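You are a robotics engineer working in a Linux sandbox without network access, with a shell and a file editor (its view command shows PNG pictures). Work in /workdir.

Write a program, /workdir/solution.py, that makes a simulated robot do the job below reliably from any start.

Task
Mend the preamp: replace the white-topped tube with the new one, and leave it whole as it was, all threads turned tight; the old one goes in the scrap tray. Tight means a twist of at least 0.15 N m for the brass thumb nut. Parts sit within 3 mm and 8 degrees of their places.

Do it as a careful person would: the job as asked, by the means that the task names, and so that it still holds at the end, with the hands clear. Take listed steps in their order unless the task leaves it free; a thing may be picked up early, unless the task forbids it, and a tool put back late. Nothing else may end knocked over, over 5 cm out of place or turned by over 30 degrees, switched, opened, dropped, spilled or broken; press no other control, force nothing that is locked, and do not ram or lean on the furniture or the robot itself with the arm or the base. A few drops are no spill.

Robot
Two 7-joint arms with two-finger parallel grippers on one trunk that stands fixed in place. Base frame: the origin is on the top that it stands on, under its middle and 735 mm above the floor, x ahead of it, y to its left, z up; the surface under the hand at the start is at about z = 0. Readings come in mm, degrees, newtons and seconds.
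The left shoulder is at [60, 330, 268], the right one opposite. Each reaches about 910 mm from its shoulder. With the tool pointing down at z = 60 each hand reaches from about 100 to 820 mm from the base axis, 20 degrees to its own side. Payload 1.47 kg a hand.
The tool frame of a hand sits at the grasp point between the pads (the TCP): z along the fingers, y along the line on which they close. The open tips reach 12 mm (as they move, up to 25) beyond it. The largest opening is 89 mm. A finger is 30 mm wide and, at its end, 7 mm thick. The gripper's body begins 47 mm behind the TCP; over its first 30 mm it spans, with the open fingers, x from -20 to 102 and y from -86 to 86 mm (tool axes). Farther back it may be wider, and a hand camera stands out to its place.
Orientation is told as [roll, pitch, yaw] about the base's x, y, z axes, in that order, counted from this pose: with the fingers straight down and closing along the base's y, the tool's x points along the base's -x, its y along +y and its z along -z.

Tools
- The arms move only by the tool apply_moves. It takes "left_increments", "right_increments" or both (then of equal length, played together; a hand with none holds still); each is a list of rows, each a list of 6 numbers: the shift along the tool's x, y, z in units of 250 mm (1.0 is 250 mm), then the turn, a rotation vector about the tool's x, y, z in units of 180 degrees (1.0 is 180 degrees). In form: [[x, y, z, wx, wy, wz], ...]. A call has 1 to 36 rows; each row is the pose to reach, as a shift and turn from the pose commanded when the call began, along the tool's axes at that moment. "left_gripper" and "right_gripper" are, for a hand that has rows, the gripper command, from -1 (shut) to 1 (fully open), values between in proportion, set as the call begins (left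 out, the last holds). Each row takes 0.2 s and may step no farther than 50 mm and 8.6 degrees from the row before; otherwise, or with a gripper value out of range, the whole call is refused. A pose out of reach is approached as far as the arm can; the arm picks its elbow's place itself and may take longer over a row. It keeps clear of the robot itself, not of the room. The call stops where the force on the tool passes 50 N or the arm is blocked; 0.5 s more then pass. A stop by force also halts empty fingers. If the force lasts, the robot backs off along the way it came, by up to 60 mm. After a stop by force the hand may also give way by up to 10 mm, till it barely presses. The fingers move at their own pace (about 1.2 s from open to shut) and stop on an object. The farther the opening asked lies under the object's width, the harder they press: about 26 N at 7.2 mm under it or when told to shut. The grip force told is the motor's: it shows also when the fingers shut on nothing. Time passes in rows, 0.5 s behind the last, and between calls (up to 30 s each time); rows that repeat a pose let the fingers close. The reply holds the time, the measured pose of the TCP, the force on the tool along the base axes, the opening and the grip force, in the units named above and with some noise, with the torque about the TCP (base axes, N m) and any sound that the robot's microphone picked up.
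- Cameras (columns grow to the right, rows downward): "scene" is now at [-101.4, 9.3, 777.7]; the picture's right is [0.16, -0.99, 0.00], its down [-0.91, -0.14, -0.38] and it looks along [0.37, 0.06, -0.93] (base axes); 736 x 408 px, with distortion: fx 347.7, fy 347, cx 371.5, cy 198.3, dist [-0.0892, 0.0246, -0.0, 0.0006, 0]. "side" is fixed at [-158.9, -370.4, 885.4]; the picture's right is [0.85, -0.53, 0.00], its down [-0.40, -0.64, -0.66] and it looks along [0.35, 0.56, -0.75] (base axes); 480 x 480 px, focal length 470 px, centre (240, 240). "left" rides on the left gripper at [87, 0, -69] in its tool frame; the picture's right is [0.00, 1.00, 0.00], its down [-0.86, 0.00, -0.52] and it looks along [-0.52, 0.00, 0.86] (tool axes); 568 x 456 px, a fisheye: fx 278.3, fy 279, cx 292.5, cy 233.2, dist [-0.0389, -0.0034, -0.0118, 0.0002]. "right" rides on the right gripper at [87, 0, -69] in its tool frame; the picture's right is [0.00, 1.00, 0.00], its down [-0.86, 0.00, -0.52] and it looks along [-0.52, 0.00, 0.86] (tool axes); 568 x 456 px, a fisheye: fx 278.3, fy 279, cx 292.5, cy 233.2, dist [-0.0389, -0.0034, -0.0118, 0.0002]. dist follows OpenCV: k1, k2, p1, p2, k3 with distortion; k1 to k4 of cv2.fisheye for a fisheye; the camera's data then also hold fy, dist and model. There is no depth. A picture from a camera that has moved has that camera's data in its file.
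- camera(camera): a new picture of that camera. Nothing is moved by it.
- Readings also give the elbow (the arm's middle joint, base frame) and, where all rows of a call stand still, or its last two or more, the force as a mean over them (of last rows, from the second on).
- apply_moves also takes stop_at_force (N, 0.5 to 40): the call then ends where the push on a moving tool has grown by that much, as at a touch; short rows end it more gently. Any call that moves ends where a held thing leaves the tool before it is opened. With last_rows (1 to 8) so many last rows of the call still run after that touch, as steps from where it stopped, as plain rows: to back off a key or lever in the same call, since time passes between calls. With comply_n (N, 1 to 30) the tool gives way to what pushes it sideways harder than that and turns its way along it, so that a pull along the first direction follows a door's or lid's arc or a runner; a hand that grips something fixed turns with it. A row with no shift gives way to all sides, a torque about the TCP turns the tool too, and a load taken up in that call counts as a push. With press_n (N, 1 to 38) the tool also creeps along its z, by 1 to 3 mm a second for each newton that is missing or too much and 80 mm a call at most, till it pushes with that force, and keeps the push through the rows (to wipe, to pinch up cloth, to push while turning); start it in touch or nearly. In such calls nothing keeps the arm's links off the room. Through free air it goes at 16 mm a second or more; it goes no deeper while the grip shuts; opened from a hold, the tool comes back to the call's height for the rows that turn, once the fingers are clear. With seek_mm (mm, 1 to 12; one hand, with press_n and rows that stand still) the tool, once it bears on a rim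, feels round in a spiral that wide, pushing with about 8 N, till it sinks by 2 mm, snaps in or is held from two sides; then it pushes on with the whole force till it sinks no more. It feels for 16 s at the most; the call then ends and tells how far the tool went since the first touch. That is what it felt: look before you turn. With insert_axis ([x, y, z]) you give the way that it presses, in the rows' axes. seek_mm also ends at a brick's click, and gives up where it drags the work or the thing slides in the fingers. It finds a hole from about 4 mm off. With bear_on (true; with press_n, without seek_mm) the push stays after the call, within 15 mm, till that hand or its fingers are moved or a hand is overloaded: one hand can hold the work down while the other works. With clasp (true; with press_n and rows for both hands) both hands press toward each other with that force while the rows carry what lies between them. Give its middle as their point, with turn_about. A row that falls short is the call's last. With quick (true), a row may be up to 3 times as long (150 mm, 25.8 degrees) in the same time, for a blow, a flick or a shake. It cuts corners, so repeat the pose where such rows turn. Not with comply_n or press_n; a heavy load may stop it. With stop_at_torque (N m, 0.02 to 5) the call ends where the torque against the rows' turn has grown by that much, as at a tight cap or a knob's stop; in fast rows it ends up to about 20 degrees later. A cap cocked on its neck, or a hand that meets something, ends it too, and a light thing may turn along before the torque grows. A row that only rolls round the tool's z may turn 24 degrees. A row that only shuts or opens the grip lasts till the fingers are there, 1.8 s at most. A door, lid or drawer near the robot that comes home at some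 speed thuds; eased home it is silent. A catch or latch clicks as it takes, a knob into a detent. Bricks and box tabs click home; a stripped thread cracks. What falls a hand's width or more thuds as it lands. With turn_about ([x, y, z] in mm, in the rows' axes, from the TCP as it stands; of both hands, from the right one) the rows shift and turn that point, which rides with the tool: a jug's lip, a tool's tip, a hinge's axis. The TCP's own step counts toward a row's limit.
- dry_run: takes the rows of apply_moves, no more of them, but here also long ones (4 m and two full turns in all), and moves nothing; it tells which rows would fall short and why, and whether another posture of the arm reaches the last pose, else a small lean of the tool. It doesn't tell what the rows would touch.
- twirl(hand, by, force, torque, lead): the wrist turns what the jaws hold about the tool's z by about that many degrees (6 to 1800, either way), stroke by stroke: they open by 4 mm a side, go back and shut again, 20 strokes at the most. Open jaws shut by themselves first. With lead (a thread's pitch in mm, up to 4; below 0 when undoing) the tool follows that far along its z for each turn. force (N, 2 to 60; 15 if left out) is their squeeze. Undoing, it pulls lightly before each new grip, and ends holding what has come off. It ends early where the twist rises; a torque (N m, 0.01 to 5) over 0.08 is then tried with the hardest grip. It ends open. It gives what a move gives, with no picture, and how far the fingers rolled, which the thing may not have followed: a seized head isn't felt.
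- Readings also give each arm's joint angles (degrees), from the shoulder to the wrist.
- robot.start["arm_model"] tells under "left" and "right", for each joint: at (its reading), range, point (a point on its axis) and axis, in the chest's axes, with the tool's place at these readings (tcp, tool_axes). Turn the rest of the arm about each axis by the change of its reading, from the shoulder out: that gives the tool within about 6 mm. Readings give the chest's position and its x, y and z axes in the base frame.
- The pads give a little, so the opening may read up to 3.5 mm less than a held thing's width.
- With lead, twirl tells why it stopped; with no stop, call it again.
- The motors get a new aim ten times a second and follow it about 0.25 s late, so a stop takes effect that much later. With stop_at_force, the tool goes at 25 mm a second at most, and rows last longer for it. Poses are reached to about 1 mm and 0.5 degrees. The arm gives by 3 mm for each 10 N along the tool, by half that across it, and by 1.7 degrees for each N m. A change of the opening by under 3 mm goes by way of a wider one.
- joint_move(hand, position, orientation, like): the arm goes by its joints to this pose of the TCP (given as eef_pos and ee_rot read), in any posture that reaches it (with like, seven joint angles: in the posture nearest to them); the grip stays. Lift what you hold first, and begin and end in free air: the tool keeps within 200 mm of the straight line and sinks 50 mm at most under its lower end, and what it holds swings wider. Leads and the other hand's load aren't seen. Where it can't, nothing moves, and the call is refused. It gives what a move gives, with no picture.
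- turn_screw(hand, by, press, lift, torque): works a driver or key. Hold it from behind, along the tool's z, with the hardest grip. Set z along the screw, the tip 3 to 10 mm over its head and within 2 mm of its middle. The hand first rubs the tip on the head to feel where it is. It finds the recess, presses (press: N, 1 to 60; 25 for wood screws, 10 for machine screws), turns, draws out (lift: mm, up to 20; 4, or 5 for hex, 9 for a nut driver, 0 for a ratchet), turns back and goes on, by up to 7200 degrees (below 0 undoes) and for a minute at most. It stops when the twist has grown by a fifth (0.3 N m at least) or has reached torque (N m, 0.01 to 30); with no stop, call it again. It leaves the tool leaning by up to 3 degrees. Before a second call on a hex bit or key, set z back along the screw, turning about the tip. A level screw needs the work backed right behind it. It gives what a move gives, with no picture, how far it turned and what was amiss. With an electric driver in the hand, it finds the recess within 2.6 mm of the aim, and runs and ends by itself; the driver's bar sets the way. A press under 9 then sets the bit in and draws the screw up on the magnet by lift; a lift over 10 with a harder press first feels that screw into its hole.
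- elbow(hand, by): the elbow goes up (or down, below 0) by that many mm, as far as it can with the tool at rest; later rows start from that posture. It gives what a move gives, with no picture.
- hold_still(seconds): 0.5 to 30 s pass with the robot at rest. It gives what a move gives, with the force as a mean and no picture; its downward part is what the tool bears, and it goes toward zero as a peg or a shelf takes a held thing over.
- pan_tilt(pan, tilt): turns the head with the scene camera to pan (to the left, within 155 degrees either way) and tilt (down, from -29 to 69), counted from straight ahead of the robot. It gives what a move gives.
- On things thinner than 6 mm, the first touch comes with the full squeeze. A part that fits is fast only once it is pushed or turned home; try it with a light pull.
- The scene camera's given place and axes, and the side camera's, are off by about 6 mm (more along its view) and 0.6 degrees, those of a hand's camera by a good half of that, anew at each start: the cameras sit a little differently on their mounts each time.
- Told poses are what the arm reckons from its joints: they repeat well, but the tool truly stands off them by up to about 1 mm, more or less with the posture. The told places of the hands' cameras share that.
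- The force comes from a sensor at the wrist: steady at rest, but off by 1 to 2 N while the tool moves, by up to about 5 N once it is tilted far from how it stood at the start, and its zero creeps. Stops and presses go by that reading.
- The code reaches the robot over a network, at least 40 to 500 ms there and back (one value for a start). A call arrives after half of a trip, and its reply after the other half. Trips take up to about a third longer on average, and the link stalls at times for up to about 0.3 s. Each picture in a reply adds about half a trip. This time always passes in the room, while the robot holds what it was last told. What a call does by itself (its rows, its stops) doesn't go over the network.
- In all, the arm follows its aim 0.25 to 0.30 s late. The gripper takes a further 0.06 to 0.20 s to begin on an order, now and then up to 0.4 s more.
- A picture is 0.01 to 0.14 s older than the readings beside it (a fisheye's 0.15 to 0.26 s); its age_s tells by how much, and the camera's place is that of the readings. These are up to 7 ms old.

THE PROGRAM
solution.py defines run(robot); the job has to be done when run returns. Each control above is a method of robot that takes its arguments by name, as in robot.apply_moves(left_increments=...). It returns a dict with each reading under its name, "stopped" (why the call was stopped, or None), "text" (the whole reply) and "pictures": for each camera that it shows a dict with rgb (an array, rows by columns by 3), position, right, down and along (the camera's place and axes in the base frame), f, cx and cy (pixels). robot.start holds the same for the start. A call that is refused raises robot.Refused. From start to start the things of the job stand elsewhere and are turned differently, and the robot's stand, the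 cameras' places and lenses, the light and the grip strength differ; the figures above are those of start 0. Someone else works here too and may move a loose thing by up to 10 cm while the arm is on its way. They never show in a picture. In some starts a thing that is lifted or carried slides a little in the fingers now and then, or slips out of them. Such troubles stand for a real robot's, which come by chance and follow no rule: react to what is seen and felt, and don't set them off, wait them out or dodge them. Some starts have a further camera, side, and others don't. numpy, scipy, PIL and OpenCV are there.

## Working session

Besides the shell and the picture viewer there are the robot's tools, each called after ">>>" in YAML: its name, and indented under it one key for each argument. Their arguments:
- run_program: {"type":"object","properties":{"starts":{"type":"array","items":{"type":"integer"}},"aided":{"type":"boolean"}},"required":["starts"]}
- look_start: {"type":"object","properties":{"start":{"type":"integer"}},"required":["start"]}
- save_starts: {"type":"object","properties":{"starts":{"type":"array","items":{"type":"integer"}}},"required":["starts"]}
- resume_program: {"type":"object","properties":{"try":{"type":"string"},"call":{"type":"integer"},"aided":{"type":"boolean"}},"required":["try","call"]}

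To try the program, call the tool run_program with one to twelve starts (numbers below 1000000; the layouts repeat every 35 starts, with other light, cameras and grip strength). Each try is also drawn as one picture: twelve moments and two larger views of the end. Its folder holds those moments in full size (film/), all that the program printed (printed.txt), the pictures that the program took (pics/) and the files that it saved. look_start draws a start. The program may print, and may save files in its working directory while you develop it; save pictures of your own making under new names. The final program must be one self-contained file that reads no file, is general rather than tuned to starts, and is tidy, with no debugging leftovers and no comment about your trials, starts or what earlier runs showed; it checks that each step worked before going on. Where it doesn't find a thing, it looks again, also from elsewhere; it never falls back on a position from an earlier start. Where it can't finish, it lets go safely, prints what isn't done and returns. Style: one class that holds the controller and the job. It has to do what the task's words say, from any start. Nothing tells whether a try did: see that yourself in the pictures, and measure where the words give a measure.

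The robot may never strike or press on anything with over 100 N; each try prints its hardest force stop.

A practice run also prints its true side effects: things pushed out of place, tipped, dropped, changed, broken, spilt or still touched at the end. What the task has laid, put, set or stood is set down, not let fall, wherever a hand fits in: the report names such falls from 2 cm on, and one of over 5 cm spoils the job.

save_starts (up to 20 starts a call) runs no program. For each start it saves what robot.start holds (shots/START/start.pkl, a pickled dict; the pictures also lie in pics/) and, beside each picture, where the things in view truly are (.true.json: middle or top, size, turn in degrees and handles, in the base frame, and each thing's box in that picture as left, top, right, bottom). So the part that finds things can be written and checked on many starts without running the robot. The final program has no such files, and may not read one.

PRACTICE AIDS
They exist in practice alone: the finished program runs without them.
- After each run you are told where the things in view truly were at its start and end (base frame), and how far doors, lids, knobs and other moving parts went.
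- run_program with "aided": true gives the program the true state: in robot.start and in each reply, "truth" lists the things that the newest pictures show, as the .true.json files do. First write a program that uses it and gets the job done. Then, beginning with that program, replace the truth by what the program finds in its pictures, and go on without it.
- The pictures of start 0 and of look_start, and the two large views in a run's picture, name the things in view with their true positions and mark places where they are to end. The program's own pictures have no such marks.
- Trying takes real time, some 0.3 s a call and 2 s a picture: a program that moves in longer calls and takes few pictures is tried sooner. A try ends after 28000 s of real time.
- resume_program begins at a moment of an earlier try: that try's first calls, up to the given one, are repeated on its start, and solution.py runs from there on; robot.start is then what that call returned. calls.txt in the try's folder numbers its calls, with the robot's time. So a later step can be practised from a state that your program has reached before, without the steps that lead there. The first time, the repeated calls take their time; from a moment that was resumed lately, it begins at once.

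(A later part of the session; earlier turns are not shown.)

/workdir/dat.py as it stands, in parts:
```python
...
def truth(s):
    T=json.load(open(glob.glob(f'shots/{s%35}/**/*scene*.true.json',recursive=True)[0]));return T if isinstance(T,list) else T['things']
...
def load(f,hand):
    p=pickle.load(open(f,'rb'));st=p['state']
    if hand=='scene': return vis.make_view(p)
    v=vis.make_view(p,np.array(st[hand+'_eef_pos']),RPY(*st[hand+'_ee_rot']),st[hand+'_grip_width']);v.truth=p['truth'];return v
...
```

```bash
cd /workdir && cat vis.py dat.py lib.py
```

```text
import cv2, numpy as np
from types import SimpleNamespace as Record
from scipy.optimize import least_squares
from scipy.spatial.transform import Rotation
UP=np.array([0.,0.,1.])
def unit(v): return v/(np.linalg.norm(v,axis=-1,keepdims=True)+1e-9)
def heading(a):
    a=np.radians(a);return np.stack([np.cos(a),np.sin(a),np.zeros_like(a)],-1)
def placed(pose,points):
    pose=np.asarray(pose,float)[...,None,:];points=np.asarray(points,float)
    c,s=np.cos(np.radians(pose[...,2])),np.sin(np.radians(pose[...,2]))
    u,v,z=points[...,0],points[...,1],points[...,2]
    return np.stack([pose[...,0]+c*u-s*v,pose[...,1]+s*u+c*v,z+0*c],-1)
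def project(view,points):
    x,y,z=np.moveaxis(((points-view.eye)@view.axes.T).astype(np.float32),-1,0)
    k=view.dist
    if view.fisheye:
        r=np.hypot(x,y)+1e-6;t=np.minimum(np.arctan2(r,z),1.3);q=t*t
        s=t*(1+q*(k[0]+q*(k[1]+q*(k[2]+q*k[3]))))/r
        a,b=x*s,y*s
    else:
        z=np.maximum(z,1);x,y=x/z,y/z;q=x*x+y*y;s=1+q*(k[0]+q*(k[1]+q*k[4]))
        a=x*s+2*k[2]*x*y+k[3]*(q+2*x*x);b=y*s+k[2]*(q+2*y*y)+2*k[3]*x*y
    return np.stack([a*view.focal[0]+view.middle[0],b*view.focal[1]+view.middle[1]],-1)
def sample(view,points):
    px=project(view,points).astype(np.float32);flat=px.reshape(-1,2)
    n=len(flat);pad=np.zeros((-n%1024,2),np.float32)
    out=cv2.remap(view.tones,np.vstack([flat,pad]).reshape(-1,1024,2),None,cv2.INTER_LINEAR,borderValue=(np.nan,)*3)
    return out.reshape(-1,3)[:n].reshape(px.shape[:-1]+(3,))
def tip_reach(w): return float(np.interp(w,[12,25,35,50,70,89],[25,24.8,24.2,22.3,18.4,11.8]))
def box_corners(x,y,z): return np.array([[a,b,c] for a in x for b in y for c in z],float)
def hand_parts(w):
    t,h=tip_reach(w),w/2
    f=[box_corners((-15,15),(h,h+7),(t-12,t)),box_corners((-15,15),(h,h+13),(t-42,t-12)),
       np.vstack([box_corners((-18,18),(h,h+15),(t-42,)),box_corners((-18,18),(h-8,h+45),(t-72,t-84))])]
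    return f+[p*[1,-1,1] for p in f]+[box_corners((-22,38),(-52,52),(-160,-47))]
def make_view(pic,tcp=None,R=None,w=None):
    rgb=pic['rgb'].astype(np.float32)
    fine=cv2.GaussianBlur(rgb,(0,0),.6);soft=np.log(cv2.GaussianBlur(rgb,(0,0),1.0)+6)
    tones=np.dstack([np.log(fine.mean(2)+6),soft[...,0]-soft[...,1],soft[...,1]-soft[...,2]])
    v=Record(rgb=pic['rgb'],eye=np.array(pic['position'],float),axes=np.array([pic['right'],pic['down'],pic['along']],float),
      focal=(float(pic['f']),float(pic.get('fy',pic['f']))),middle=(float(pic['cx']),float(pic['cy'])),dist=[float(k) for k in pic.get('dist',np.zeros(5))],fisheye=pic.get('model')=='fisheye',tones=tones,tool=R,tcp=tcp)
    v.told=(v.eye,v.axes)
    if R is not None:
        mask=np.ones(tones.shape[:2],np.uint8)
        cv2.circle(mask,(round(v.middle[0]),round(v.middle[1])),round(v.focal[0]*1.01),0,-1)
        for part in hand_parts(w):
            pts=(part[:,None]+part[None])/2
            px=project(v,pts.reshape(-1,3)@R.T+tcp)
            cv2.fillConvexPoly(mask,cv2.convexHull(px.astype(np.int32)),1)
        v.mask=cv2.dilate(mask,np.ones((9,9),np.uint8))>0
        tones[v.mask]=np.nan
    return v
def correct(view,mount):
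    eye,axes=view.told
    view.eye=eye+view.tool@mount[:3]
    view.axes=axes@Rotation.from_rotvec(view.tool@mount[3:],degrees=True).as_matrix().T
def grid(*axes): return np.stack(np.meshgrid(*axes,indexing='ij'),-1)
def brass(t):
    return np.clip(np.maximum((t[...,2]-t[...,1]-.3)/.5,(t[...,0]-5.35)/.15),0,1)
def disc(r): return cv2.getStructuringElement(cv2.MORPH_ELLIPSE,(2*r+1,)*2).astype(np.float32)
def rough_preamp(views):
    xs,ys=np.arange(60,560,2.),np.arange(-300,600,2.)
    G=grid(xs,ys,[136.])[:,:,0]
    core=disc(5);ring=disc(11)-np.pad(disc(8),3)
    tot=0
    for v in views:
        t=sample(v,G);b=np.nan_to_num(brass(t));dark=np.nan_to_num(np.clip((np.nanmedian(t[...,0])-t[...,0])/.3,0,1))
        r=(cv2.filter2D(b,-1,core/core.sum())-cv2.filter2D(b,-1,ring/ring.sum())).clip(0)*cv2.filter2D(dark,-1,ring/ring.sum())
        tot=tot+np.sqrt(cv2.dilate(r.clip(0),disc(3).astype(np.uint8)))
    tot=cv2.GaussianBlur(tot,(0,0),2)
    best=(-1,)
    for a in range(-90,90,2):
        d=heading(a+90.)[:2]*34
        m=np.minimum(*[cv2.warpAffine(tot,np.array([[1,0,s*d[1]],[0,1,s*d[0]]]),tot.shape[::-1]) for s in(1,-1)])
        i,j=np.unravel_index(m.argmax(),m.shape)
        if m[i,j]>best[0]: best=(m[i,j],np.array([xs[i],ys[j],a]))
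    return best
def climb(score,start,span,rounds=6,n=2):
    best=np.array(start,float);span=np.array(span,float)
    steps=grid(*[np.linspace(-1,1,2*n+1) if s else [0.] for s in span]).reshape(-1,len(span))
    for _ in range(rounds):
        tries=best+steps*span;s=score(tries);best=tries[np.argmax(s)];span=span*.5
    return best,s.max()
def nut_score(view,xy,top,gap):
    d=heading(np.arange(0,360,10.));c=np.c_[xy,np.full(len(xy),top)][:,None]
    f=lambda t: .7*brass(t)+t[...,0]
    e=np.tanh(f(sample(view,c+d*(12.2-gap)))-f(sample(view,c+d*(12.2+gap))))
    hub=sample(view,c+d*5.5)[...,0]-sample(view,c+d*2.9)[...,0]
    return np.nan_to_num(e).mean(-1)+.5*np.nan_to_num(np.tanh(hub*2)).mean(-1)
def nut_in(view,guess,top,span=12):
    xy,s=climb(lambda p:nut_score(view,p,top,3),guess,(span,span),1,6)
    return climb(lambda p:nut_score(view,p,top,.8),xy,(2,2),6)
NUTS=np.array([[0,-68,136.],[0,68,136.]])
def calibrate(views,pose):
    seen=[]
    for v in views:
        for k,p in enumerate(placed(pose,NUTS)):
            xy,s=nut_in(v,p[:2],136)
            if s>.35: seen.append((v,k,project(v,np.r_[xy,136]),s))
    def misfit(x):
        for v in views: correct(v,x[:6])
        P=placed(x[6:],NUTS)
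        return np.concatenate([(project(v,P[k])-px)/.7 for v,k,px,s in seen]+[x[:3]/3,x[3:6]/.3])
    r=least_squares(misfit,np.r_[np.zeros(6),pose],loss='soft_l1',diff_step=None,jac=lambda x:np.stack([(misfit(x+e)-misfit(x-e))/.1 for e in np.eye(9)*.05],1))
    res=misfit(r.x)[:-6]*.7
    return r.x[:6],r.x[6:],res,[s[3] for s in seen]
def solid(pose,u,v,z,round_=0):
    "x,y,yaw,half u,half v,corner radius,bottom,top"
    x,y,_=placed(pose,[[np.mean(u),np.mean(v),0]])[0]
    return np.array([x,y,pose[2],np.ptp(u)/2,np.ptp(v)/2,round_,*z])
def post(pose,u,v,r,z): return solid(pose,(u-r,u+r),(v-r,v+r),z,r)
def local(s,points):
    c,n=np.cos(np.radians(s[2])),np.sin(np.radians(s[2]));x,y=points[...,0]-s[0],points[...,1]-s[1]
    return c*x+n*y,c*y-n*x,points[...,2]-(s[6]+s[7])/2
def beside(s,points):
    u,v,_=local(s,points);a,b=np.abs(u)-s[3]+s[5],np.abs(v)-s[4]+s[5]
    return np.hypot(a.clip(0),b.clip(0))+np.maximum(a,b).clip(None,0)-s[5]
def distance(s,points):
    a,b=beside(s,points),np.maximum(points[...,2]-s[7],s[6]-points[...,2])
    return np.hypot(a.clip(0),b.clip(0))+np.maximum(a,b).clip(None,0)
def hidden(solids,eye,points):
    out=np.zeros(points.shape[:-1],bool)
    for s in solids:
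        a,b=np.array(local(s,eye)),np.stack(local(s,points),-1)
        half=np.array([s[3]-.2*s[5],s[4]-.2*s[5],(s[7]-s[6])/2]);d=b-a+1e-9
        t1,t2=(-half-a)/d,(half-a)/d
        out|=np.minimum(t1,t2).max(-1).clip(0)<np.maximum(t1,t2).min(-1).clip(None,1)
    return out
def world(p):
    return dict(board=solid(p,(-60,120),(-240,240),(0,9)),chassis=solid(p,(-45,105),(-105,105),(9,40)),knobs=solid(p,(-58,-45),(-82,82),(9,34)),
      cage=solid(p,(-28,28),(-83,83),(39,123)),nutl=post(p,0,68,13,(123,136)),nutr=post(p,0,-68,13,(123,136)),trafo=solid(p,(56,98),(19,80),(39,76)),caps=solid(p,(65,89),(-81,-18),(39,76),12),
      ring1=post(p,-15,180,20,(9,24)),ring2=post(p,75,180,20,(9,24)),lb=post((60,330,0),0,0,63,(0,300)),rb=post((60,-330,0),0,0,63,(0,300)),trunk=solid((0,0,0),(-55,75),(-50,50),(0,130),30))
def tube_terms(view,centre,axis,gap,solids):
    """centre, axis: (n,3). Returns evidence (n,k) and weight (n,k)."""
    to=unit(view.eye-centre);side=unit(np.cross(axis,to));front=np.cross(side,axis)
    cos=(to*axis).sum(-1);sin=np.sqrt(1-cos**2).clip(.02);ahead=np.cross(to,side)
    c,a,s,f,h=(x[:,None] for x in(centre,axis,side,front,ahead))
    def at(t,r=0.,angle=0.):
        t,r,angle=(np.asarray(x,float)[...,None] for x in(t,r,np.radians(angle)))
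        return c+a*(t-37)+r*(s*np.sin(angle)+f*np.cos(angle))
    def step(points,normal,signed=False):
        n=unit(normal-(normal*to[:,None]).sum(-1,keepdims=True)*to[:,None]);along=np.cross(n,to[:,None])
        d=sample(view,points+n*gap)-sample(view,points-n*gap)
        e=sample(view,points+along*gap)-sample(view,points-along*gap)
        size=lambda d:np.sqrt(d[...,0]**2+2*d[...,1]**2+2*d[...,2]**2)
        across=d[...,0] if signed else size(d)
        return np.tanh(across/.25)-.7*np.tanh(size(e)/.25)
    def arc(t,r,angles,sign):
        angles=np.asarray(angles,float);k=np.radians(angles)[:,None]
        tangent=s*np.cos(k)-f*np.sin(k)
        return at(t,r,angles),sign*np.cross(to[:,None],tangent)
    flank=np.repeat([90.,-90.],4);out=np.sign(flank)[:,None]*s
    turn=np.radians(np.arange(-150,151,30.))[:,None];ball=h*np.cos(turn)+s*np.sin(turn)
    dome=step(at(60.3)+13.7*ball,ball)
    dome=np.where((np.abs(turn[:,0])<1.7)|(cos[:,None]>.6),dome,np.nan)
    fan=np.arange(-75,76,25.)
    wall=sample(view,at(np.repeat([16,24],3),14.5,np.tile([-40,0,40],2)))
    brown=wall[...,1]-.55*wall[...,2]-view.cast
    brown=np.clip(brown/.1,-.5,1)*(wall[...,1]<.6)*(wall[...,0]<view.level)
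    shine=sample(view,at(62)+8*ball)[...,0]
    pins=sample(view,at(5.,10,np.arange(-60,61,20.)))[...,0]
    terms=[(step(at(np.tile([33,40,47,54],2),13.7,flank),out),sin,1),(dome,1+0*sin,2),
      (step(at(np.tile([13,18,23,28],2),14.6,flank),out),sin,0),
      (step(*arc(29.5,14.2,fan,1),True),(sin*2).clip(0,1),0),(step(*arc(11,14.5,fan,-1),True),sin,0),
      (brown,sin**2,0),(np.tanh(np.abs(np.diff(shine))/.3),1+0*sin,2),(np.tanh(np.abs(np.diff(pins))/.3),((.6-cos)/.4).clip(0,1),0),
      (-np.clip((np.abs(sample(view,at([30,40,50,60]))[...,1]-view.cast-.1)-.3)/.2,0,1),1+0*sin,1)]
    free=~hidden(solids,view.eye,at([18,42,62]))
    sharp=(300/np.linalg.norm(view.eye-centre,axis=-1)).clip(0,1.5)
    E=np.stack([np.nan_to_num(t).mean(-1)*w*free[:,k]*sharp for t,w,k in terms],-1)
    W=np.stack([np.isfinite(t).mean(-1)*w*free[:,k]*sharp for t,w,k in terms],-1)
    return E,W
WT=np.array([1,1,1,1,.5,1,.5,.5,2])
def tube_score(views,centre,axis,gap,solids,full=False):
    E,W=np.sum([tube_terms(v,centre,axis,gap,solids) for v in views],0)
    t=E/(W+.6)
    return t if full else t@WT/6.5
def ground(solids,points):
    return np.max([np.where(beside(s,points)<0,s[7],0) for s in solids],0)
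def resting(floors,xy,axis):
    c=np.c_[xy[:,:2],np.zeros(len(xy))];z=axis[:,2]
    c[:,2]=ground(floors,c-axis*30)+np.maximum(14,37*z+10*np.sqrt(1-z*z))
    return c
def refine(views,centre,axis,solids,floors):
    def form(x):
        a=heading(x[:,2])*np.sin(np.radians(x[:,3:]))+UP*np.cos(np.radians(x[:,3:]))
        return resting(floors,x,a),a
    x=np.array([*centre[:2],np.degrees(np.arctan2(axis[1],axis[0])),np.degrees(np.arccos(axis[2]))])
    span=np.array([4,4,10,12])*[1,1,x[3]>1,x[3]>1]
    for gap,k,r in((2.2,1,2),(1.2,.4,3)):
        x,q=climb(lambda x:tube_score(views,*form(x),gap,solids),x,span*k,r,2)
    c,a_=form(x[None]);return q,c[0],a_[0]
def find_tube(views,Wd,lo,hi):
    for v in views:
        if not hasattr(v,'cast'):
            t=v.tones[::4,::4];v.cast=np.nanmedian(t[...,1]-.55*t[...,2]);v.level=np.nanpercentile(t[...,0],60)
    tall=[s for n,s in Wd.items() if s[7]>30];floors=[Wd['board']];things=[s for n,s in Wd.items() if n!='board']
    G=grid(np.arange(lo[0],hi[0],4.),np.arange(lo[1],hi[1],4.),[0.])[:,:,0];shape=G.shape[:2];G=G.reshape(-1,3)
    room=np.min([beside(s,G) for s in things],0)
    def peaks(values,n):
        m=values.reshape(shape).astype(np.float32);top=(m>=cv2.dilate(m,np.ones((7,7),np.uint8))).ravel()
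        return sorted(np.flatnonzero(top&(values>0)),key=lambda i:-values[i])[:n]
    up=np.tile(UP,(len(G),1));c=resting(floors,G,up);q=np.zeros(len(G));ok=room>8
    q[ok]=tube_score(views,c[ok],up[ok],2.5,tall)
    seeds=[(q[i],c[i],UP) for i in peaks(q,3)]
    base=c-[0,0,17];tot=0;cnt=1
    for v in views:
        t=sample(v,base);seen=np.isfinite(t[:,0])&~hidden(tall,v.eye,base)
        b=np.clip((t[:,1]-.55*t[:,2]-v.cast)/.1,-.5,1)*(t[:,1]<.6)*(t[:,0]<v.level)
        tot=tot+np.where(seen,b,0);cnt=cnt+seen
    brown=cv2.blur((tot/cnt).reshape(shape),(4,4)).ravel()*(room>0)
    ax=np.array([heading(a)*np.sin(t)+UP*np.cos(t) for t in np.radians([35,55,73,91]) for a in np.arange(0,360,15.)])
    sh=grid([-8,-4,0,4,8],[-8,-4,0,4,8],[0]).reshape(-1,3)
    A=np.repeat(ax,len(sh),0);S=np.tile(sh,(len(ax),1))
    more=[]
    for i in peaks(brown,6):
        c=resting(floors,G[i]+S+A*17,A);q=tube_score(views,c,A,3,tall);k=q.argmax();more.append((q[k],c[k],A[k]))
    seeds+=sorted(more,key=lambda x:-x[0])[:3]
    return sorted([refine(views,c,a,tall,floors) for q,c,a in seeds],key=lambda x:-x[0]),tall
import pickle,glob,json,os,numpy as np
from lib import RPY
import vis
def truth(s):
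    T=json.load(open(glob.glob(f'shots/{s%35}/**/*scene*.true.json',recursive=True)[0]));return T if isinstance(T,list) else T['things']
def get(s,name): return [t for t in truth(s) if t['name']==name]
def load(f,hand):
    p=pickle.load(open(f,'rb'));st=p['state']
    if hand=='scene': return vis.make_view(p)
    v=vis.make_view(p,np.array(st[hand+'_eef_pos']),RPY(*st[hand+'_ee_rot']),st[hand+'_grip_width']);v.truth=p['truth'];return v
def startviews(s):
    st=pickle.load(open(f'shots/{s}/start.pkl','rb'))
    return [vis.make_view(st['pictures']['scene'])]+[vis.make_view(st['pictures'][h],np.array(st[h+'_eef_pos']),RPY(*st[h+'_ee_rot']),st[h+'_grip_width']) for h in('left','right')]
S12=[0,1,2,6,10,11,13,18,19,22,24,34]
import cv2
def crop(v,P,lines=(),size=60,k=4,gain=1):
    u,w=vis.project(v,np.array(P,float));M=np.array([[k,0,size*k/2-k*u],[0,k,size*k/2-k*w]])
    im=cv2.warpAffine(np.clip(v.rgb[:,:,::-1]*float(gain),0,255).astype(np.uint8),M,(size*k,size*k),flags=cv2.INTER_CUBIC)
    for L in lines:
        for q in vis.project(v,np.array(L,float).reshape(-1,3))@M[:,:2].T+M[:,2]:
            if np.isfinite(q).all() and abs(q).max()<1e4: cv2.circle(im,(int(round(q[0])),int(round(q[1]))),1,(0,255,0),-1)
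    return im
def sheet(ims,cols,f='v/m.png'):
    ims=list(ims)+[ims[0]*0]*(-len(ims)%cols)
    cv2.imwrite(f,np.vstack([np.hstack(ims[i:i+cols]) for i in range(0,len(ims),cols)]))
def survey(s):
    V=[load(f'runs/014_start{s}/R{k}.pkl','right') for k in range(5)]
    C=[t for t in V[0].truth if t['name']=='tube cage'][0]
    m,p,res,sc=vis.calibrate(V,np.array([*C['centre'][:2],0.]))
    L=[load(f'runs/014_start{s}/{k}.pkl','left') for k in('L0','L1')]
    N=[t for v in V+L for t in v.truth if t['name']=='tube' and t['centre'][2]<70][0]
    return V,L,p,N
import numpy as np, cv2, pickle, time
from scipy.spatial.transform import Rotation as Rot
R0=np.diag([-1.,1.,-1.])
def RPY(r=0,p=0,y=0): return Rot.from_euler('xyz',[r,p,y],degrees=True).as_matrix()@R0
def project(pic,P):
    P=np.atleast_2d(np.asarray(P,float))-np.asarray(pic['position'])
    x,y,z=P@np.asarray(pic['right']),P@np.asarray(pic['down']),P@np.asarray(pic['along'])
    fx=pic['f'];fy=pic.get('fy',fx);k=pic.get('dist',np.zeros(5))
    if pic.get('model')=='fisheye':
        r=np.hypot(x,y)+1e-9;t=np.arctan2(r,z);t2=t*t
        s=t*(1+t2*(k[0]+t2*(k[1]+t2*(k[2]+t2*k[3]))))/r
        a,b=x*s,y*s
    else:
        x,y=x/z,y/z;r2=x*x+y*y;s=1+r2*(k[0]+r2*(k[1]+r2*k[4]))
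        a=x*s+2*k[2]*x*y+k[3]*(r2+2*x*x);b=y*s+k[2]*(r2+2*y*y)+2*k[3]*x*y
    return np.stack([a*fx+pic['cx'],b*fy+pic['cy']],1)
def rays(pic,uv):
    uv=np.atleast_2d(np.asarray(uv,float))
    fx=pic['f'];fy=pic.get('fy',fx);k=pic.get('dist',np.zeros(5))
    a,b=(uv[:,0]-pic['cx'])/fx,(uv[:,1]-pic['cy'])/fy
    if pic.get('model')=='fisheye':
        d=np.hypot(a,b)+1e-9;t=d.copy()
        for _ in range(12):
            t2=t*t;t=d/(1+t2*(k[0]+t2*(k[1]+t2*(k[2]+t2*k[3]))))
        v=np.stack([a/d*np.sin(t),b/d*np.sin(t),np.cos(t)],1)
    else:
        x,y=a.copy(),b.copy()
        for _ in range(12):
            r2=x*x+y*y;s=1+r2*(k[0]+r2*(k[1]+r2*k[4]))
            x,y=(a-2*k[2]*x*y-k[3]*(r2+2*x*x))/s,(b-k[2]*(r2+2*y*y)-2*k[3]*x*y)/s
        v=np.stack([x,y,np.ones_like(x)],1);v/=np.linalg.norm(v,axis=1)[:,None]
    return v@np.array([pic['right'],pic['down'],pic['along']],float)
def onplane(pic,uv,z):
    d=rays(pic,uv);p=np.asarray(pic['position'],float)
    return p+d*((z-p[2])/d[:,2])[:,None]
class Ctl:
    def __init__(s,robot):
        s.r=robot;s.last=dict(robot.start);s.n=0;s.pics={}
    def upd(s,rep):
        s.last.update(rep);return rep
    def pose(s,h): return np.array(s.last[h+'_eef_pos'],float),RPY(*s.last[h+'_ee_rot'])
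    def rows(s,h,p,R,step=35,ang=7.5):
        p0,Ra=s.pose(h)
        d=Ra.T@(np.asarray(p,float)-p0);w=Rot.from_matrix(Ra.T@R).as_rotvec(degrees=True)
        n=int(max(1,np.ceil(np.linalg.norm(d)/step),np.ceil(np.linalg.norm(w)/ang)))
        return [list(map(float,np.r_[d/250*(i/n),w/180*(i/n)])) for i in range(1,n+1)]
    def move(s,h,p,R=None,g=None,step=35,ang=7.5,hold=0,**kw):
        if R is None: R=s.pose(h)[1]
        while True:
            rows=s.rows(h,p,R,step,ang);more=len(rows)>36-hold
            rows=rows[:36-hold];rows+=[rows[-1]]*hold
            a={h+'_increments':rows}
            if g is not None: a[h+'_gripper']=g
            rep=s.upd(s.r.apply_moves(**a,**kw))
            print('move',h,np.round(p,1),'->',rep[h+'_eef_pos'],rep[h+'_ee_rot'],'F',rep[h+'_force'],'w',rep[h+'_grip_width'],rep[h+'_grasp_force'],'stop',rep['stopped'],'t',rep['time'])
            if not more or rep['stopped']: return rep
    def look(s,cam,name):
        rep=s.r.camera(camera=cam);p=rep['pictures'][cam]
        p=dict(p);p['state']={k:v for k,v in s.last.items() if k not in('pictures','text','arm_model')};p['truth']=rep.get('truth')
        pickle.dump(p,open(name+'.pkl','wb'));cv2.imwrite(name+'.png',p['rgb'][:,:,::-1]);return p
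G=lambda w: w/89*2-1
def short(r,h='right'):
    o='left' if h=='right' else 'right'
    print(' | '.join(l for l in r['text'].split('\n') if not l.startswith((o,'chest','head',h+'_elbow'))))
def tr(r,key): print('   TRUTH',[(t['name'],t.get('centre'),t.get('yaw'),t.get('tilt')) for t in r['truth'] if key in t['name'] and 'preamp' not in t['name']])
def fk(model,q,chest=np.array([0,0,268.])):
    R=np.eye(3);t=np.zeros(3);pts=[]
    for a,p,ax,qq in zip(model['at'],model['point'],model['axis'],q):
        p=np.array(p);pts.append(R@p+t+chest)
        r=Rot.from_rotvec(np.array(ax)*np.radians(qq-a)).as_matrix()
        t=t+R@(p-r@p);R=R@r
    return R@np.array(model['tcp'])+t+chest,R@np.array(model['tool_axes']).T,np.array(pts)
def rpy(R): return Rot.from_matrix(R@R0).as_euler('xyz',degrees=True)
def longrows(c,h,p,R):
    return c.rows(h,p,R,step=4000,ang=60)
np.set_printoptions(precision=1,suppress=True)
def jmove(c,h,q,m):
    p,R,_=fk(m[h],q)
    r=c.upd(c.r.joint_move(hand=h,position=list(map(float,p)),orientation=list(map(float,rpy(R))),like=list(map(float,q))));short(r,h);return r
def grip(c,h,w,n=3):
    r=c.upd(c.r.apply_moves(**{h+'_increments':[[0]*6]*n,h+'_gripper':max(-1,min(1,G(w)))}));print('grip',w,r[h+'_grip_width'],r[h+'_grasp_force'],r[h+'_force'],r[h+'_eef_pos']);return r
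def yawmove(c,h,p,y0,y1):
    p0,_=c.pose(h);n=int(np.ceil(abs(y1-y0)/100)) or 1
    for i in range(1,n+1): r=c.move(h,p0+(np.array(p)-p0)*i/n,RPY(0,0,y0+(y1-y0)*i/n))
    return r
```

View /workdir/start0/pics/000_scene.png

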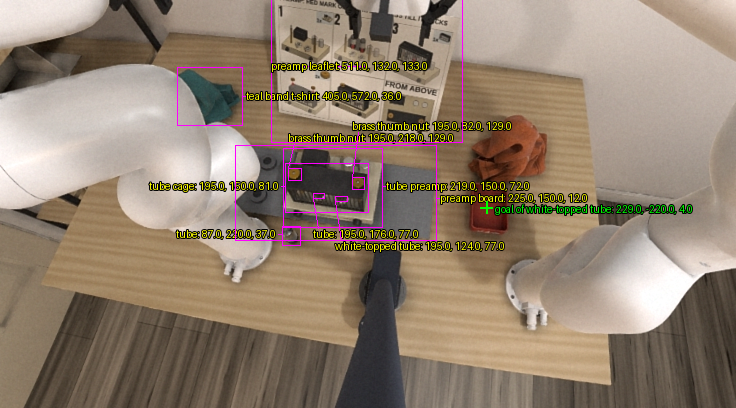

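```bash
cd /workdir && cat summ2.py mont.py solution.py && python3 -c "
import dat,json
for t in dat.truth(0): print(t)
" && ls runs/018_start0 runs/018_start0/film runs/014_start0 && head -20 runs/018_start0/calls.txt
```

```text
import json,glob,pickle
for s in range(35):
    L={}
    for f in glob.glob(f'shots/{s}/pics/*.true.json'):
        cam=f.split('_')[-1].split('.')[0]
        for t in json.load(open(f))['things']:
            k=(t['name'],tuple(t.get('centre',t.get('top'))))
            L.setdefault(k,[t,[]])[1].append(cam)
    d=pickle.load(open(f'shots/{s}/start.pkl','rb'))
    cage=[k[1] for k in L if k[0]=='tube cage'][0]
    o=f'{s:2d} cage {cage} '
    for k,(t,c) in L.items():
        if k[0]=='tube cage': o+=f"y{t['yaw']} "
    for k,(t,c) in L.items():
        if k[0]=='tube' and k[1][2]<70: o+=f" new {k[1]} yaw {t['yaw']} tilt {t['tilt']} {t['foot_top_z']} {c}"
    for k,(t,c) in L.items():
        if k[0]=='white-topped tube': o+=f" white dy {k[1][1]-cage[1]}"
    for k,(t,c) in L.items():
        if k[0]=='scrap tray' and 'top' in t: o+=f" tray {k[1]} {t['yaw']}"
        if k[0]=='preamp leaflet': o+=f" leaf {k[1][:2]} {t['yaw']}"
    print(o.replace('.0',''))
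    names={k[0] for k in L}-{'tube cage','tube','white-topped tube','scrap tray','preamp leaflet','brass thumb nut','preamp board','tube preamp','teal band t-shirt','orange band t-shirt'}
    if names: print('     ',names)
import sys,cv2,numpy as np
out,cols,sc=sys.argv[1],int(sys.argv[2]),float(sys.argv[3])
ims=[cv2.imread(f) for f in sys.argv[4:]]
ims=[cv2.resize(i,None,fx=sc,fy=sc,interpolation=cv2.INTER_CUBIC if sc>1 else cv2.INTER_AREA) for i in ims]
H=max(i.shape[0] for i in ims);W=max(i.shape[1] for i in ims)
o=np.zeros((H*((len(ims)+cols-1)//cols),W*cols,3),np.uint8)
for k,(i,f) in enumerate(zip(ims,sys.argv[4:])):
    i=i.copy();cv2.putText(i,f[-28:],(4,14),0,.45,(0,255,255),1)
    o[k//cols*H:k//cols*H+i.shape[0],k%cols*W:k%cols*W+i.shape[1]]=i
cv2.imwrite(out,o)
import sys,os
sys.path.insert(0,'/workdir')
from lib import *
def run(robot):
    c=Ctl(robot)
    c.upd(robot.hold_still(seconds=0.5))
    p,R=c.pose('right');p=p.copy()
    def N(r): return [(t['centre'],t['yaw']) for t in r['truth'] if 'nut' in t['name'] and t['centre'][2]>100 or t['name']=='tube preamp']
    for k in range(22):
        rows=[[0,0,.375/250*(i+1)/9,0,0,15*(i+1)/180] for i in range(9)]
        r=c.upd(robot.apply_moves(right_increments=rows,stop_at_torque=.12))
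        print(k,r['right_eef_pos'],r['right_ee_rot'],r['right_force'],r['right_moment'],r['right_grip_width'],bool(r['stopped']),r['time'],N(r))
        if r['stopped']: break
        robot.apply_moves(right_increments=[[0]*6],right_gripper=G(34))
        r=c.upd(robot.apply_moves(right_increments=[[0,0,0,0,0,-135/6*(i+1)/180] for i in range(6)]))
        r=c.upd(robot.apply_moves(right_increments=[[0]*6],right_gripper=-1))
    for k in range(25):
        r=c.upd(robot.apply_moves(right_increments=[[0,0,0,0,0,2/180]]*3))
        print(r['right_ee_rot'],r['right_force'],r['right_moment'],r['right_grip_width'],N(r))
        if abs(r['right_moment'][2])>.3: break
    print(r['text'])
{'name': 'tube cage', 'centre': [195.0, 150.0, 81.0], 'size': [166.0, 56.0, 84.0], 'yaw': -90.0, 'tilt': 0, 'foot_top_z': [39.0, 123.0], 'box': [285, 163, 368, 212]}
{'name': 'tube', 'centre': [195.0, 176.0, 77.0], 'size': [30.0, 30.0, 74.0], 'yaw': -90.0, 'tilt': 0, 'foot_top_z': [40.0, 114.0], 'box': [313, 193, 324, 198]}
{'name': 'tube', 'centre': [87.0, 220.0, 37.0], 'size': [30.0, 30.0, 74.0], 'yaw': 159.0, 'tilt': 0, 'foot_top_z': [0.0, 74.0], 'box': [282, 226, 300, 245]}
{'name': 'brass thumb nut', 'centre': [195.0, 218.0, 129.0], 'size': [25.0, 25.0, 13.0], 'yaw': -90.0, 'tilt': 0, 'foot_top_z': [123.0, 136.0], 'box': [288, 168, 301, 180]}
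{'name': 'brass thumb nut', 'centre': [195.0, 82.0, 129.0], 'size': [25.0, 25.0, 13.0], 'yaw': -90.0, 'tilt': 0, 'foot_top_z': [123.0, 136.0], 'box': [352, 177, 364, 189]}
{'name': 'white-topped tube', 'centre': [195.0, 124.0, 77.0], 'size': [30.0, 30.0, 74.0], 'yaw': -90.0, 'tilt': 0, 'foot_top_z': [40.0, 114.0], 'box': [335, 196, 347, 201]}
{'name': 'scrap tray', 'top': [229.0, -220.0, 4.0], 'size': [76.0, 106.0], 'yaw': -89.0}
{'name': 'teal band t-shirt', 'centre': [405.0, 572.0, 36.0], 'corners': [[457.0, 467.0, 5.0], [497.0, 544.0, 13.0], [344.0, 675.0, 6.0], [309.0, 590.0, 11.0]], 'top_z': 125.0, 'own_corners': [[326.0, 572.0, 2.0], [398.0, 583.0, 2.0], [452.0, 479.0, 1.0], [350.0, 655.0, 1.0]], 'lies_open': 0.19, 'neck': [487.0, 559.0, 5.0], 'box': [177, 67, 242, 125]}
{'name': 'preamp leaflet', 'centre': [511.0, 132.0, 133.0], 'size': [420.0, 193.0, 265.0], 'yaw': -94.0, 'tilt': 0, 'foot_top_z': [0.0, 265.0], 'box': [271, -10, 462, 142]}
{'name': 'tube preamp', 'centre': [219.0, 150.0, 72.0], 'size': [210.0, 162.0, 126.0], 'yaw': -90.0, 'tilt': 0, 'foot_top_z': [9.0, 135.0], 'box': [283, 148, 382, 227]}
{'name': 'preamp board', 'centre': [225.0, 150.0, 12.0], 'size': [480.0, 180.0, 23.0], 'yaw': -90.0, 'tilt': 0, 'foot_top_z': [0.0, 23.0], 'box': [235, 145, 436, 240]}
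runs/014_start0:
L0.pkl
L0.png
L1.pkl
L1.png
L2.pkl
L2.png
L3.pkl
L3.png
N0.pkl
N0.png
N1.pkl
N1.png
N2.pkl
N2.png
R0.pkl
R0.png
R1.pkl
R1.png
R2.pkl
R2.png
R3.pkl
R3.png
R4.pkl
R4.png
S0.pkl
S0.png
calls.txt
film
film.png
pics
printed.txt
solution.py

runs/018_start0:
calls.txt
film
film.png
pics
printed.txt
solution.py

runs/018_start0/film:
00_673s.png
01_673s.png
02_710s.png
03_710s.png
04_748s.png
05_748s.png
06_789s.png
07_789s.png
08_831s.png
09_831s.png
10_873s.png
11_873s.png
1 4.7 s joint_move
2 7.7 s apply_moves
3 11.4 s apply_moves
4 87.3 s twirl
5 150.4 s twirl
6 196.3 s twirl
7 198.6 s apply_moves
8 200.8 s apply_moves
9 202.9 s apply_moves
10 205.3 s apply_moves
11 207.5 s apply_moves
12 209.5 s apply_moves
13 212.9 s apply_moves
14 216.4 s apply_moves
15 280.0 s twirl
16 353.2 s twirl
17 416.1 s twirl
18 434.1 s twirl
19 436.6 s apply_moves
20 439.9 s apply_moves
```

```bash
cd /workdir && python3 summ2.py && ls runs/003_start0 runs/004_start0 && python3 mont.py v/m.png 3 0.9 runs/014_start0/{R0,R1,R2,R3,R4,L0}.png
```

```text
 0 cage (195, 150, 81) y-90  new (87, 220, 37) yaw 159 tilt 0 [0, 74] ['side', 'scene', 'right', 'left'] white dy -26 tray (229, -220, 4) -89 leaf (511, 132) -94
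 1 cage (195, 150, 81) y-90  new (223, 383, 46) yaw 158 tilt 0 [9, 83] ['side', 'scene', 'right', 'left'] white dy -26 tray (229, -198, 4) -108 leaf (495, 104) -75
 2 cage (245, 200, 81) y-90  new (338, 330, 36) yaw -170 tilt 53 [-1, 73] ['side', 'scene', 'right', 'left'] white dy -26 tray (239, -235, 4) -82 leaf (529, 218) -96
 3 cage (245, 200, 81) y-90  new (230, 340, 46) yaw -56 tilt 0 [9, 83] ['side', 'scene', 'right', 'left'] white dy -26 tray (229, -238, 4) -93 leaf (504, 210) -91
 4 cage (245, 200, 81) y-90  new (134, 182, 37) yaw 74 tilt 0 [0, 74] ['side', 'scene', 'right', 'left'] white dy -26 tray (247, -205, 4) -91 leaf (511, 218) -92
 5 cage (245, 200, 81) y-90  new (232, 423, 46) yaw 99 tilt 0 [9, 83] ['side', 'scene', 'right', 'left'] white dy -26 tray (260, -228, 4) -77 leaf (557, 165) -92
 6 cage (195, 150, 81) y-90  new (240, 283, 35) yaw -54 tilt 57 [-3, 73] ['side', 'scene', 'right', 'left'] tray (221, -213, 4) -86 leaf (491, 109) -89
 7 cage (245, 200, 81) y-90  new (201, 349, 46) yaw 50 tilt 0 [9, 83] ['side', 'scene', 'right', 'left'] white dy -26 tray (222, -240, 4) -95 leaf (529, 182) -103
 8 cage (245, 200, 81) y-90  new (141, 221, 37) yaw 119 tilt 0 [0, 74] ['side', 'scene', 'right', 'left'] white dy -26 tray (251, -224, 4) -73 leaf (509, 205) -86
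 9 cage (245, 200, 81) y-90  new (251, 452, 37) yaw 1 tilt 0 [0, 74] ['side', 'scene', 'right', 'left'] white dy -26 tray (242, -231, 4) -114 leaf (573, 168) -81
10 cage (245, 250, 81) y-90  new (331, 598, 15) yaw 66 tilt 92 [-6, 35] ['side', 'scene', 'right', 'left'] white dy -26 tray (244, -194, 4) -109 leaf (544, 217) -86
11 cage (245, 200, 81) y-90  new (151, 142, 37) yaw 58 tilt 0 [0, 74] ['side', 'scene', 'right', 'left'] white dy -26 tray (254, -232, 4) -78 leaf (486, 250) -89
12 cage (195, 150, 81) y-90  new (183, 373, 46) yaw -111 tilt 0 [9, 83] ['side', 'scene', 'right', 'left'] white dy -26 tray (225, -227, 4) -82 leaf (491, 94) -82
13 cage (245, 200, 81) y-90  new (193, 337, 46) yaw 69 tilt 0 [9, 83] ['side', 'scene', 'right', 'left'] white dy -26 tray (280, -236, 4) -85 leaf (547, 204) -82
14 cage (245, 200, 81) y-90  new (308, 421, 46) yaw 90 tilt 0 [9, 83] ['side', 'scene', 'right', 'left'] white dy -26 tray (252, -216, 4) -84 leaf (523, 228) -103
15 cage (245, 200, 81) y-90  new (246, 472, 37) yaw -96 tilt 0 [0, 74] ['side', 'scene', 'right', 'left'] white dy -26 tray (215, -212, 4) -94 leaf (569, 107) -90
16 cage (245, 200, 81) y-90  new (303, 434, 46) yaw 39 tilt 0 [9, 83] ['side', 'scene', 'right', 'left'] white dy -26 tray (203, -225, 4) -102 leaf (541, 129) -101
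17 cage (245, 200, 81) y-90  new (336, 345, 46) yaw 129 tilt 0 [9, 83] ['side', 'scene', 'right', 'left'] white dy -26 tray (261, -214, 4) -95 leaf (500, 97) -92
18 cage (195, 150, 81) y-90  new (209, 291, 23) yaw -39 tilt 92 [5, 42] ['side', 'scene', 'right', 'left'] white dy -26 tray (223, -291, 4) -96 leaf (505, 98) -89
19 cage (245, 200, 81) y-90  new (175, 349, 37) yaw -117 tilt 0 [0, 74] ['side', 'scene', 'right', 'left'] white dy -26 tray (232, -238, 4) -109 leaf (510, 232) -84
20 cage (245, 200, 81) y-90  new (270, 429, 46) yaw -169 tilt 0 [9, 83] ['side', 'scene', 'right', 'left'] white dy -26 tray (255, -212, 4) -94 leaf (528, 138) -92
21 cage (245, 200, 81) y-90  new (259, 462, 37) yaw 83 tilt 0 [0, 74] ['side', 'scene', 'right', 'left'] tray (247, -226, 4) -69 leaf (552, 108) -103
22 cage (245, 200, 81) y-90  new (244, 339, 23) yaw -36 tilt 92 [5, 42] ['side', 'scene', 'right', 'left'] white dy -26 tray (257, -227, 4) -113 leaf (503, 109) -91
23 cage (195, 150, 81) y-90  new (95, 142, 37) yaw 117 tilt 0 [0, 74] ['side', 'scene', 'right', 'left'] white dy -26 tray (215, -288, 4) -84 leaf (502, 63) -73
24 cage (245, 200, 81) y-90  new (155, 404, 14) yaw 51 tilt 92 [-4, 33] ['side', 'scene', 'right', 'left'] white dy -26 tray (201, -217, 4) -83 leaf (520, 222) -101
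25 cage (245, 200, 81) y-90  new (134, 228, 37) yaw 77 tilt 0 [0, 74] ['side', 'scene', 'right', 'left'] white dy -26 tray (245, -218, 4) -94 leaf (510, 142) -89
26 cage (245, 200, 81) y-90  new (272, 362, 46) yaw 32 tilt 0 [9, 83] ['side', 'scene', 'right', 'left'] white dy -26 tray (280, -194, 4) -105 leaf (512, 179) -88
27 cage (245, 200, 81) y-90  new (283, 438, 46) yaw 42 tilt 0 [9, 83] ['side', 'scene', 'right', 'left'] white dy -26 tray (259, -215, 4) -78 leaf (494, 110) -87
28 cage (245, 200, 81) y-90  new (267, 415, 46) yaw 148 tilt 0 [9, 83] ['side', 'scene', 'right', 'left'] white dy -26 tray (278, -228, 4) -98 leaf (505, 210) -89
29 cage (245, 200, 81) y-90  new (341, 331, 36) yaw -31 tilt 55 [-2, 73] ['side', 'scene', 'right', 'left'] white dy -26 tray (222, -244, 4) -68 leaf (556, 114) -78
30 cage (245, 200, 81) y-90  new (136, 195, 37) yaw 152 tilt 0 [0, 74] ['side', 'scene', 'right', 'left'] white dy -26 tray (254, -242, 4) -101 leaf (536, 123) -86
31 cage (245, 200, 81) y-90  new (314, 334, 46) yaw 84 tilt 0 [9, 83] ['side', 'scene', 'right', 'left'] white dy -26 tray (233, -245, 4) -105 leaf (535, 161) -85
32 cage (245, 200, 81) y-90  new (281, 451, 37) yaw -77 tilt 0 [0, 74] ['side', 'scene', 'right', 'left'] white dy -26 tray (200, -239, 4) -109 leaf (554, 138) -99
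33 cage (245, 200, 81) y-90  new (273, 395, 46) yaw 76 tilt 0 [9, 83] ['side', 'scene', 'right', 'left'] white dy -26 tray (268, -232, 4) -103 leaf (504, 210) -96
34 cage (245, 200, 81) y-90  new (212, 40, 46) yaw 74 tilt 0 [9, 83] ['side', 'scene', 'right', 'left'] white dy -26 tray (214, -244, 4) -72 leaf (506, 239) -89
runs/003_start0:
a0.pkl
a0.png
a1.pkl
a1.png
a2.pkl
a2.png
a3.pkl
a3.png
a4.pkl
a4.png
calls.txt
film
film.png
pics
printed.txt
solution.py

runs/004_start0:
b0.pkl
b0.png
b1.pkl
b1.png
calls.txt
film
film.png
pics
printed.txt
solution.py
```

View /workdir/v/m.png

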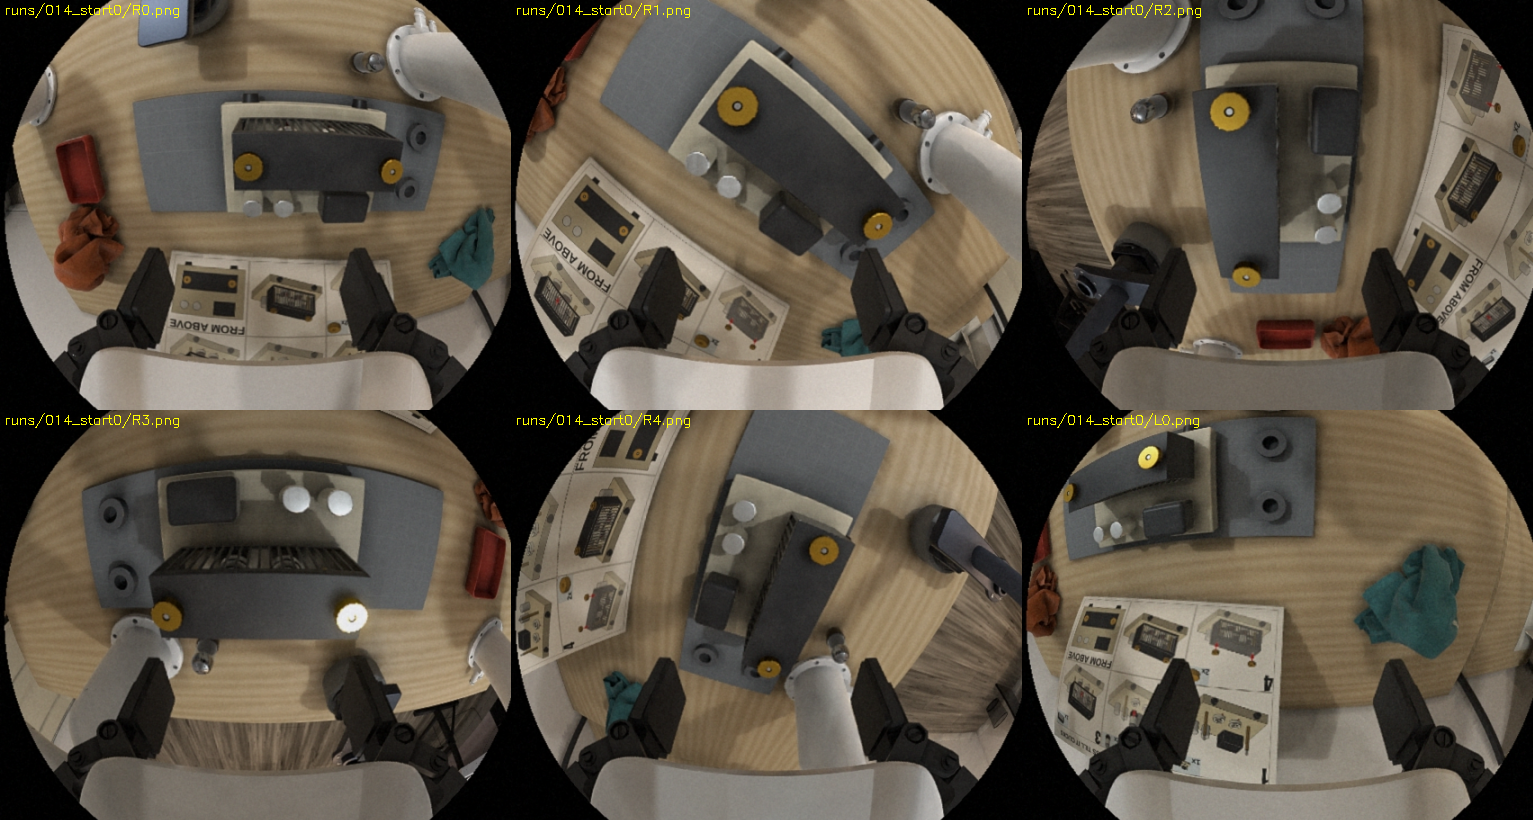

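```bash
cd /workdir && cat runs/014_start0/solution.py; cat runs/014_start0/calls.txt | tail -3; python3 - <<'E'
import pickle,numpy as np
d=pickle.load(open('shots/0/start.pkl','rb'))
print({k:(v if k not in('pictures','text') else '') for k,v in d.items()})
E
python3 mont.py v/m.png 2 1.4 runs/003_start0/a0.png runs/003_start0/a1.png
```

```text
import sys,os
sys.path.insert(0,'/workdir')
from lib import *
def run(robot):
    c=Ctl(robot);m=robot.start['arm_model']
    T=robot.start['truth']
    C=np.array([t for t in T if t['name']=='tube cage'][0]['centre'])*[1,1,0]
    N=np.array([t for t in T if t['name']=='tube' and t['centre'][2]<70][0]['centre'])
    c.move('right',[300,-100,330],RPY(0,0,0))
    y0=0
    for k,(d,y) in enumerate([((130,200,290),0),((100,330,290),90),((60,270,290),180),((110,190,290),260)]):
        yawmove(c,'left',C+d,y0,y);y0=y;c.look('left',f'L{k}')
    if N[1]>C[1]+90:
        for k,y in enumerate([250,180,110]):
            p=np.array([max(N[0],60+np.sqrt(max(0,230**2-(N[1]-330)**2))),N[1],170])
            yawmove(c,'left',p,y0,y);y0=y;c.look('left',f'N{k}')
        c.move('left',p+[0,0,130])
    jmove(c,'left',[-155,25,0,95,0,60,0],m)
    c.look('scene','S0')
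    y0=0
    for k,(d,y) in enumerate([((10,-60,260),0),((40,-10,210),40),((30,0,210),-90),((0,0,210),-180),((30,-20,260),-250)]):
        yawmove(c,'right',C+d,y0,y);y0=y;c.look('right',f'R{k}')
    if N[1]<=C[1]+90:
        for k,y in enumerate([-250,-180,-120]):
            p=np.array([max(N[0],150),min(N[1],160),200])
            yawmove(c,'right',p,y0,y);y0=y;c.look('right',f'N{k}')
26 47.5 s camera
27 50.4 s apply_moves
28 50.9 s camera
{'stopped': None, 'text': '', 'time': 0.0, 'left_eef_pos': [365.4, 488.8, 389.2], 'left_ee_rot': [0.2, -0.1, -0.1], 'left_force': [0.0, 0.0, 0.0], 'left_moment': [0.0, 0.0, 0.0], 'left_grip_width': 88.8, 'left_grasp_force': 0.1, 'left_joint angles': [-57.2, -27.2, 21.4, 114.1, 9.5, 91.2, 142.2], 'left_elbow': [26.9, 244.0, 551.0], 'right_eef_pos': [316.7, 44.6, 414.7], 'right_ee_rot': [-0.1, -0.1, -0.1], 'right_force': [0.0, 0.0, 0.0], 'right_moment': [0.0, 0.0, 0.0], 'right_grip_width': 88.8, 'right_grasp_force': 0.1, 'right_joint angles': [50.7, -2.1, 4.7, 88.5, 0.1, 93.7, -124.4], 'right_elbow': [83.0, -294.9, 563.1], 'chest position': [0.1, -0.0, 267.9], 'chest axes': [[1.0, -0.0004, 0.0], [0.0004, 1.0, 0.0], [0.0, 0.0, 1.0]], 'head pan, tilt': [9.0, 67.8], 'pictures': '', 'arm_model': {'left': {'at': [-57.16, -27.16, 21.43, 114.12, 9.48, 91.23, 142.21], 'range': [[-175.0, 175.0], [-116.0, 118.0], [-175.0, 175.0], [-3.0, 181.0], [-175.0, 175.0], [-95.0, 178.0], [-175.0, 175.0]], 'point': [[60.0, 330.0, 0.0], [60.0, 330.0, 0.0], [-12.5, 217.6, 260.7], [27.2, 243.8, 283.0], [304.6, 441.6, 367.7], [304.6, 441.6, 367.7], [364.9, 488.4, 270.9]], 'axis': [[0.0, 0.0, -1.0], [-0.8402, 0.5423, 0.0], [0.2476, 0.3835, -0.8897], [-0.6058, 0.778, 0.1668], [-0.7913, -0.611, -0.0242], [-0.6112, 0.7915, 0.0022], [-0.0009, -0.0035, 1.0]], 'slides':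 [False, False, False, False, False, False, False], 'tcp': [365.0, 489.0, 121.1], 'tool_axes': [[-1.0, 0.002, -0.0009], [0.002, 1.0, 0.0035], [0.0009, 0.0035, -1.0]]}, 'right': {'at': [50.74, -2.14, 4.75, 88.52, 0.07, 93.66, -124.43], 'range': [[-175.0, 175.0], [-116.0, 118.0], [-175.0, 175.0], [-3.0, 181.0], [-175.0, 175.0], [-95.0, 178.0], [-175.0, 175.0]], 'point': [[60.0, -330.0, 0.0], [60.0, -330.0, 0.0], [53.1, -338.5, 292.8], [82.8, -295.2, 294.8], [273.5, -17.4, 393.7], [273.5, -17.4, 393.7], [316.6, 45.0, 296.6]], 'axis': [[0.0, 0.0, 1.0], [-0.7743, 0.6328, 0.0], [-0.0236, -0.0289, 0.9993], [-0.824, 0.5666, -0.0031], [0.5654, 0.8224, 0.063], [-0.824, 0.5666, -0.0019], [0.0011, -0.0018, -1.0]], 'slides': [False, False, False, False, False, False, False], 'tcp': [316.8, 44.7, 146.8], 'tool_axes': [[-1.0, 0.0014, -0.0011], [0.0014, 1.0, -0.0018], [0.0011, -0.0018, -1.0]]}}}
```

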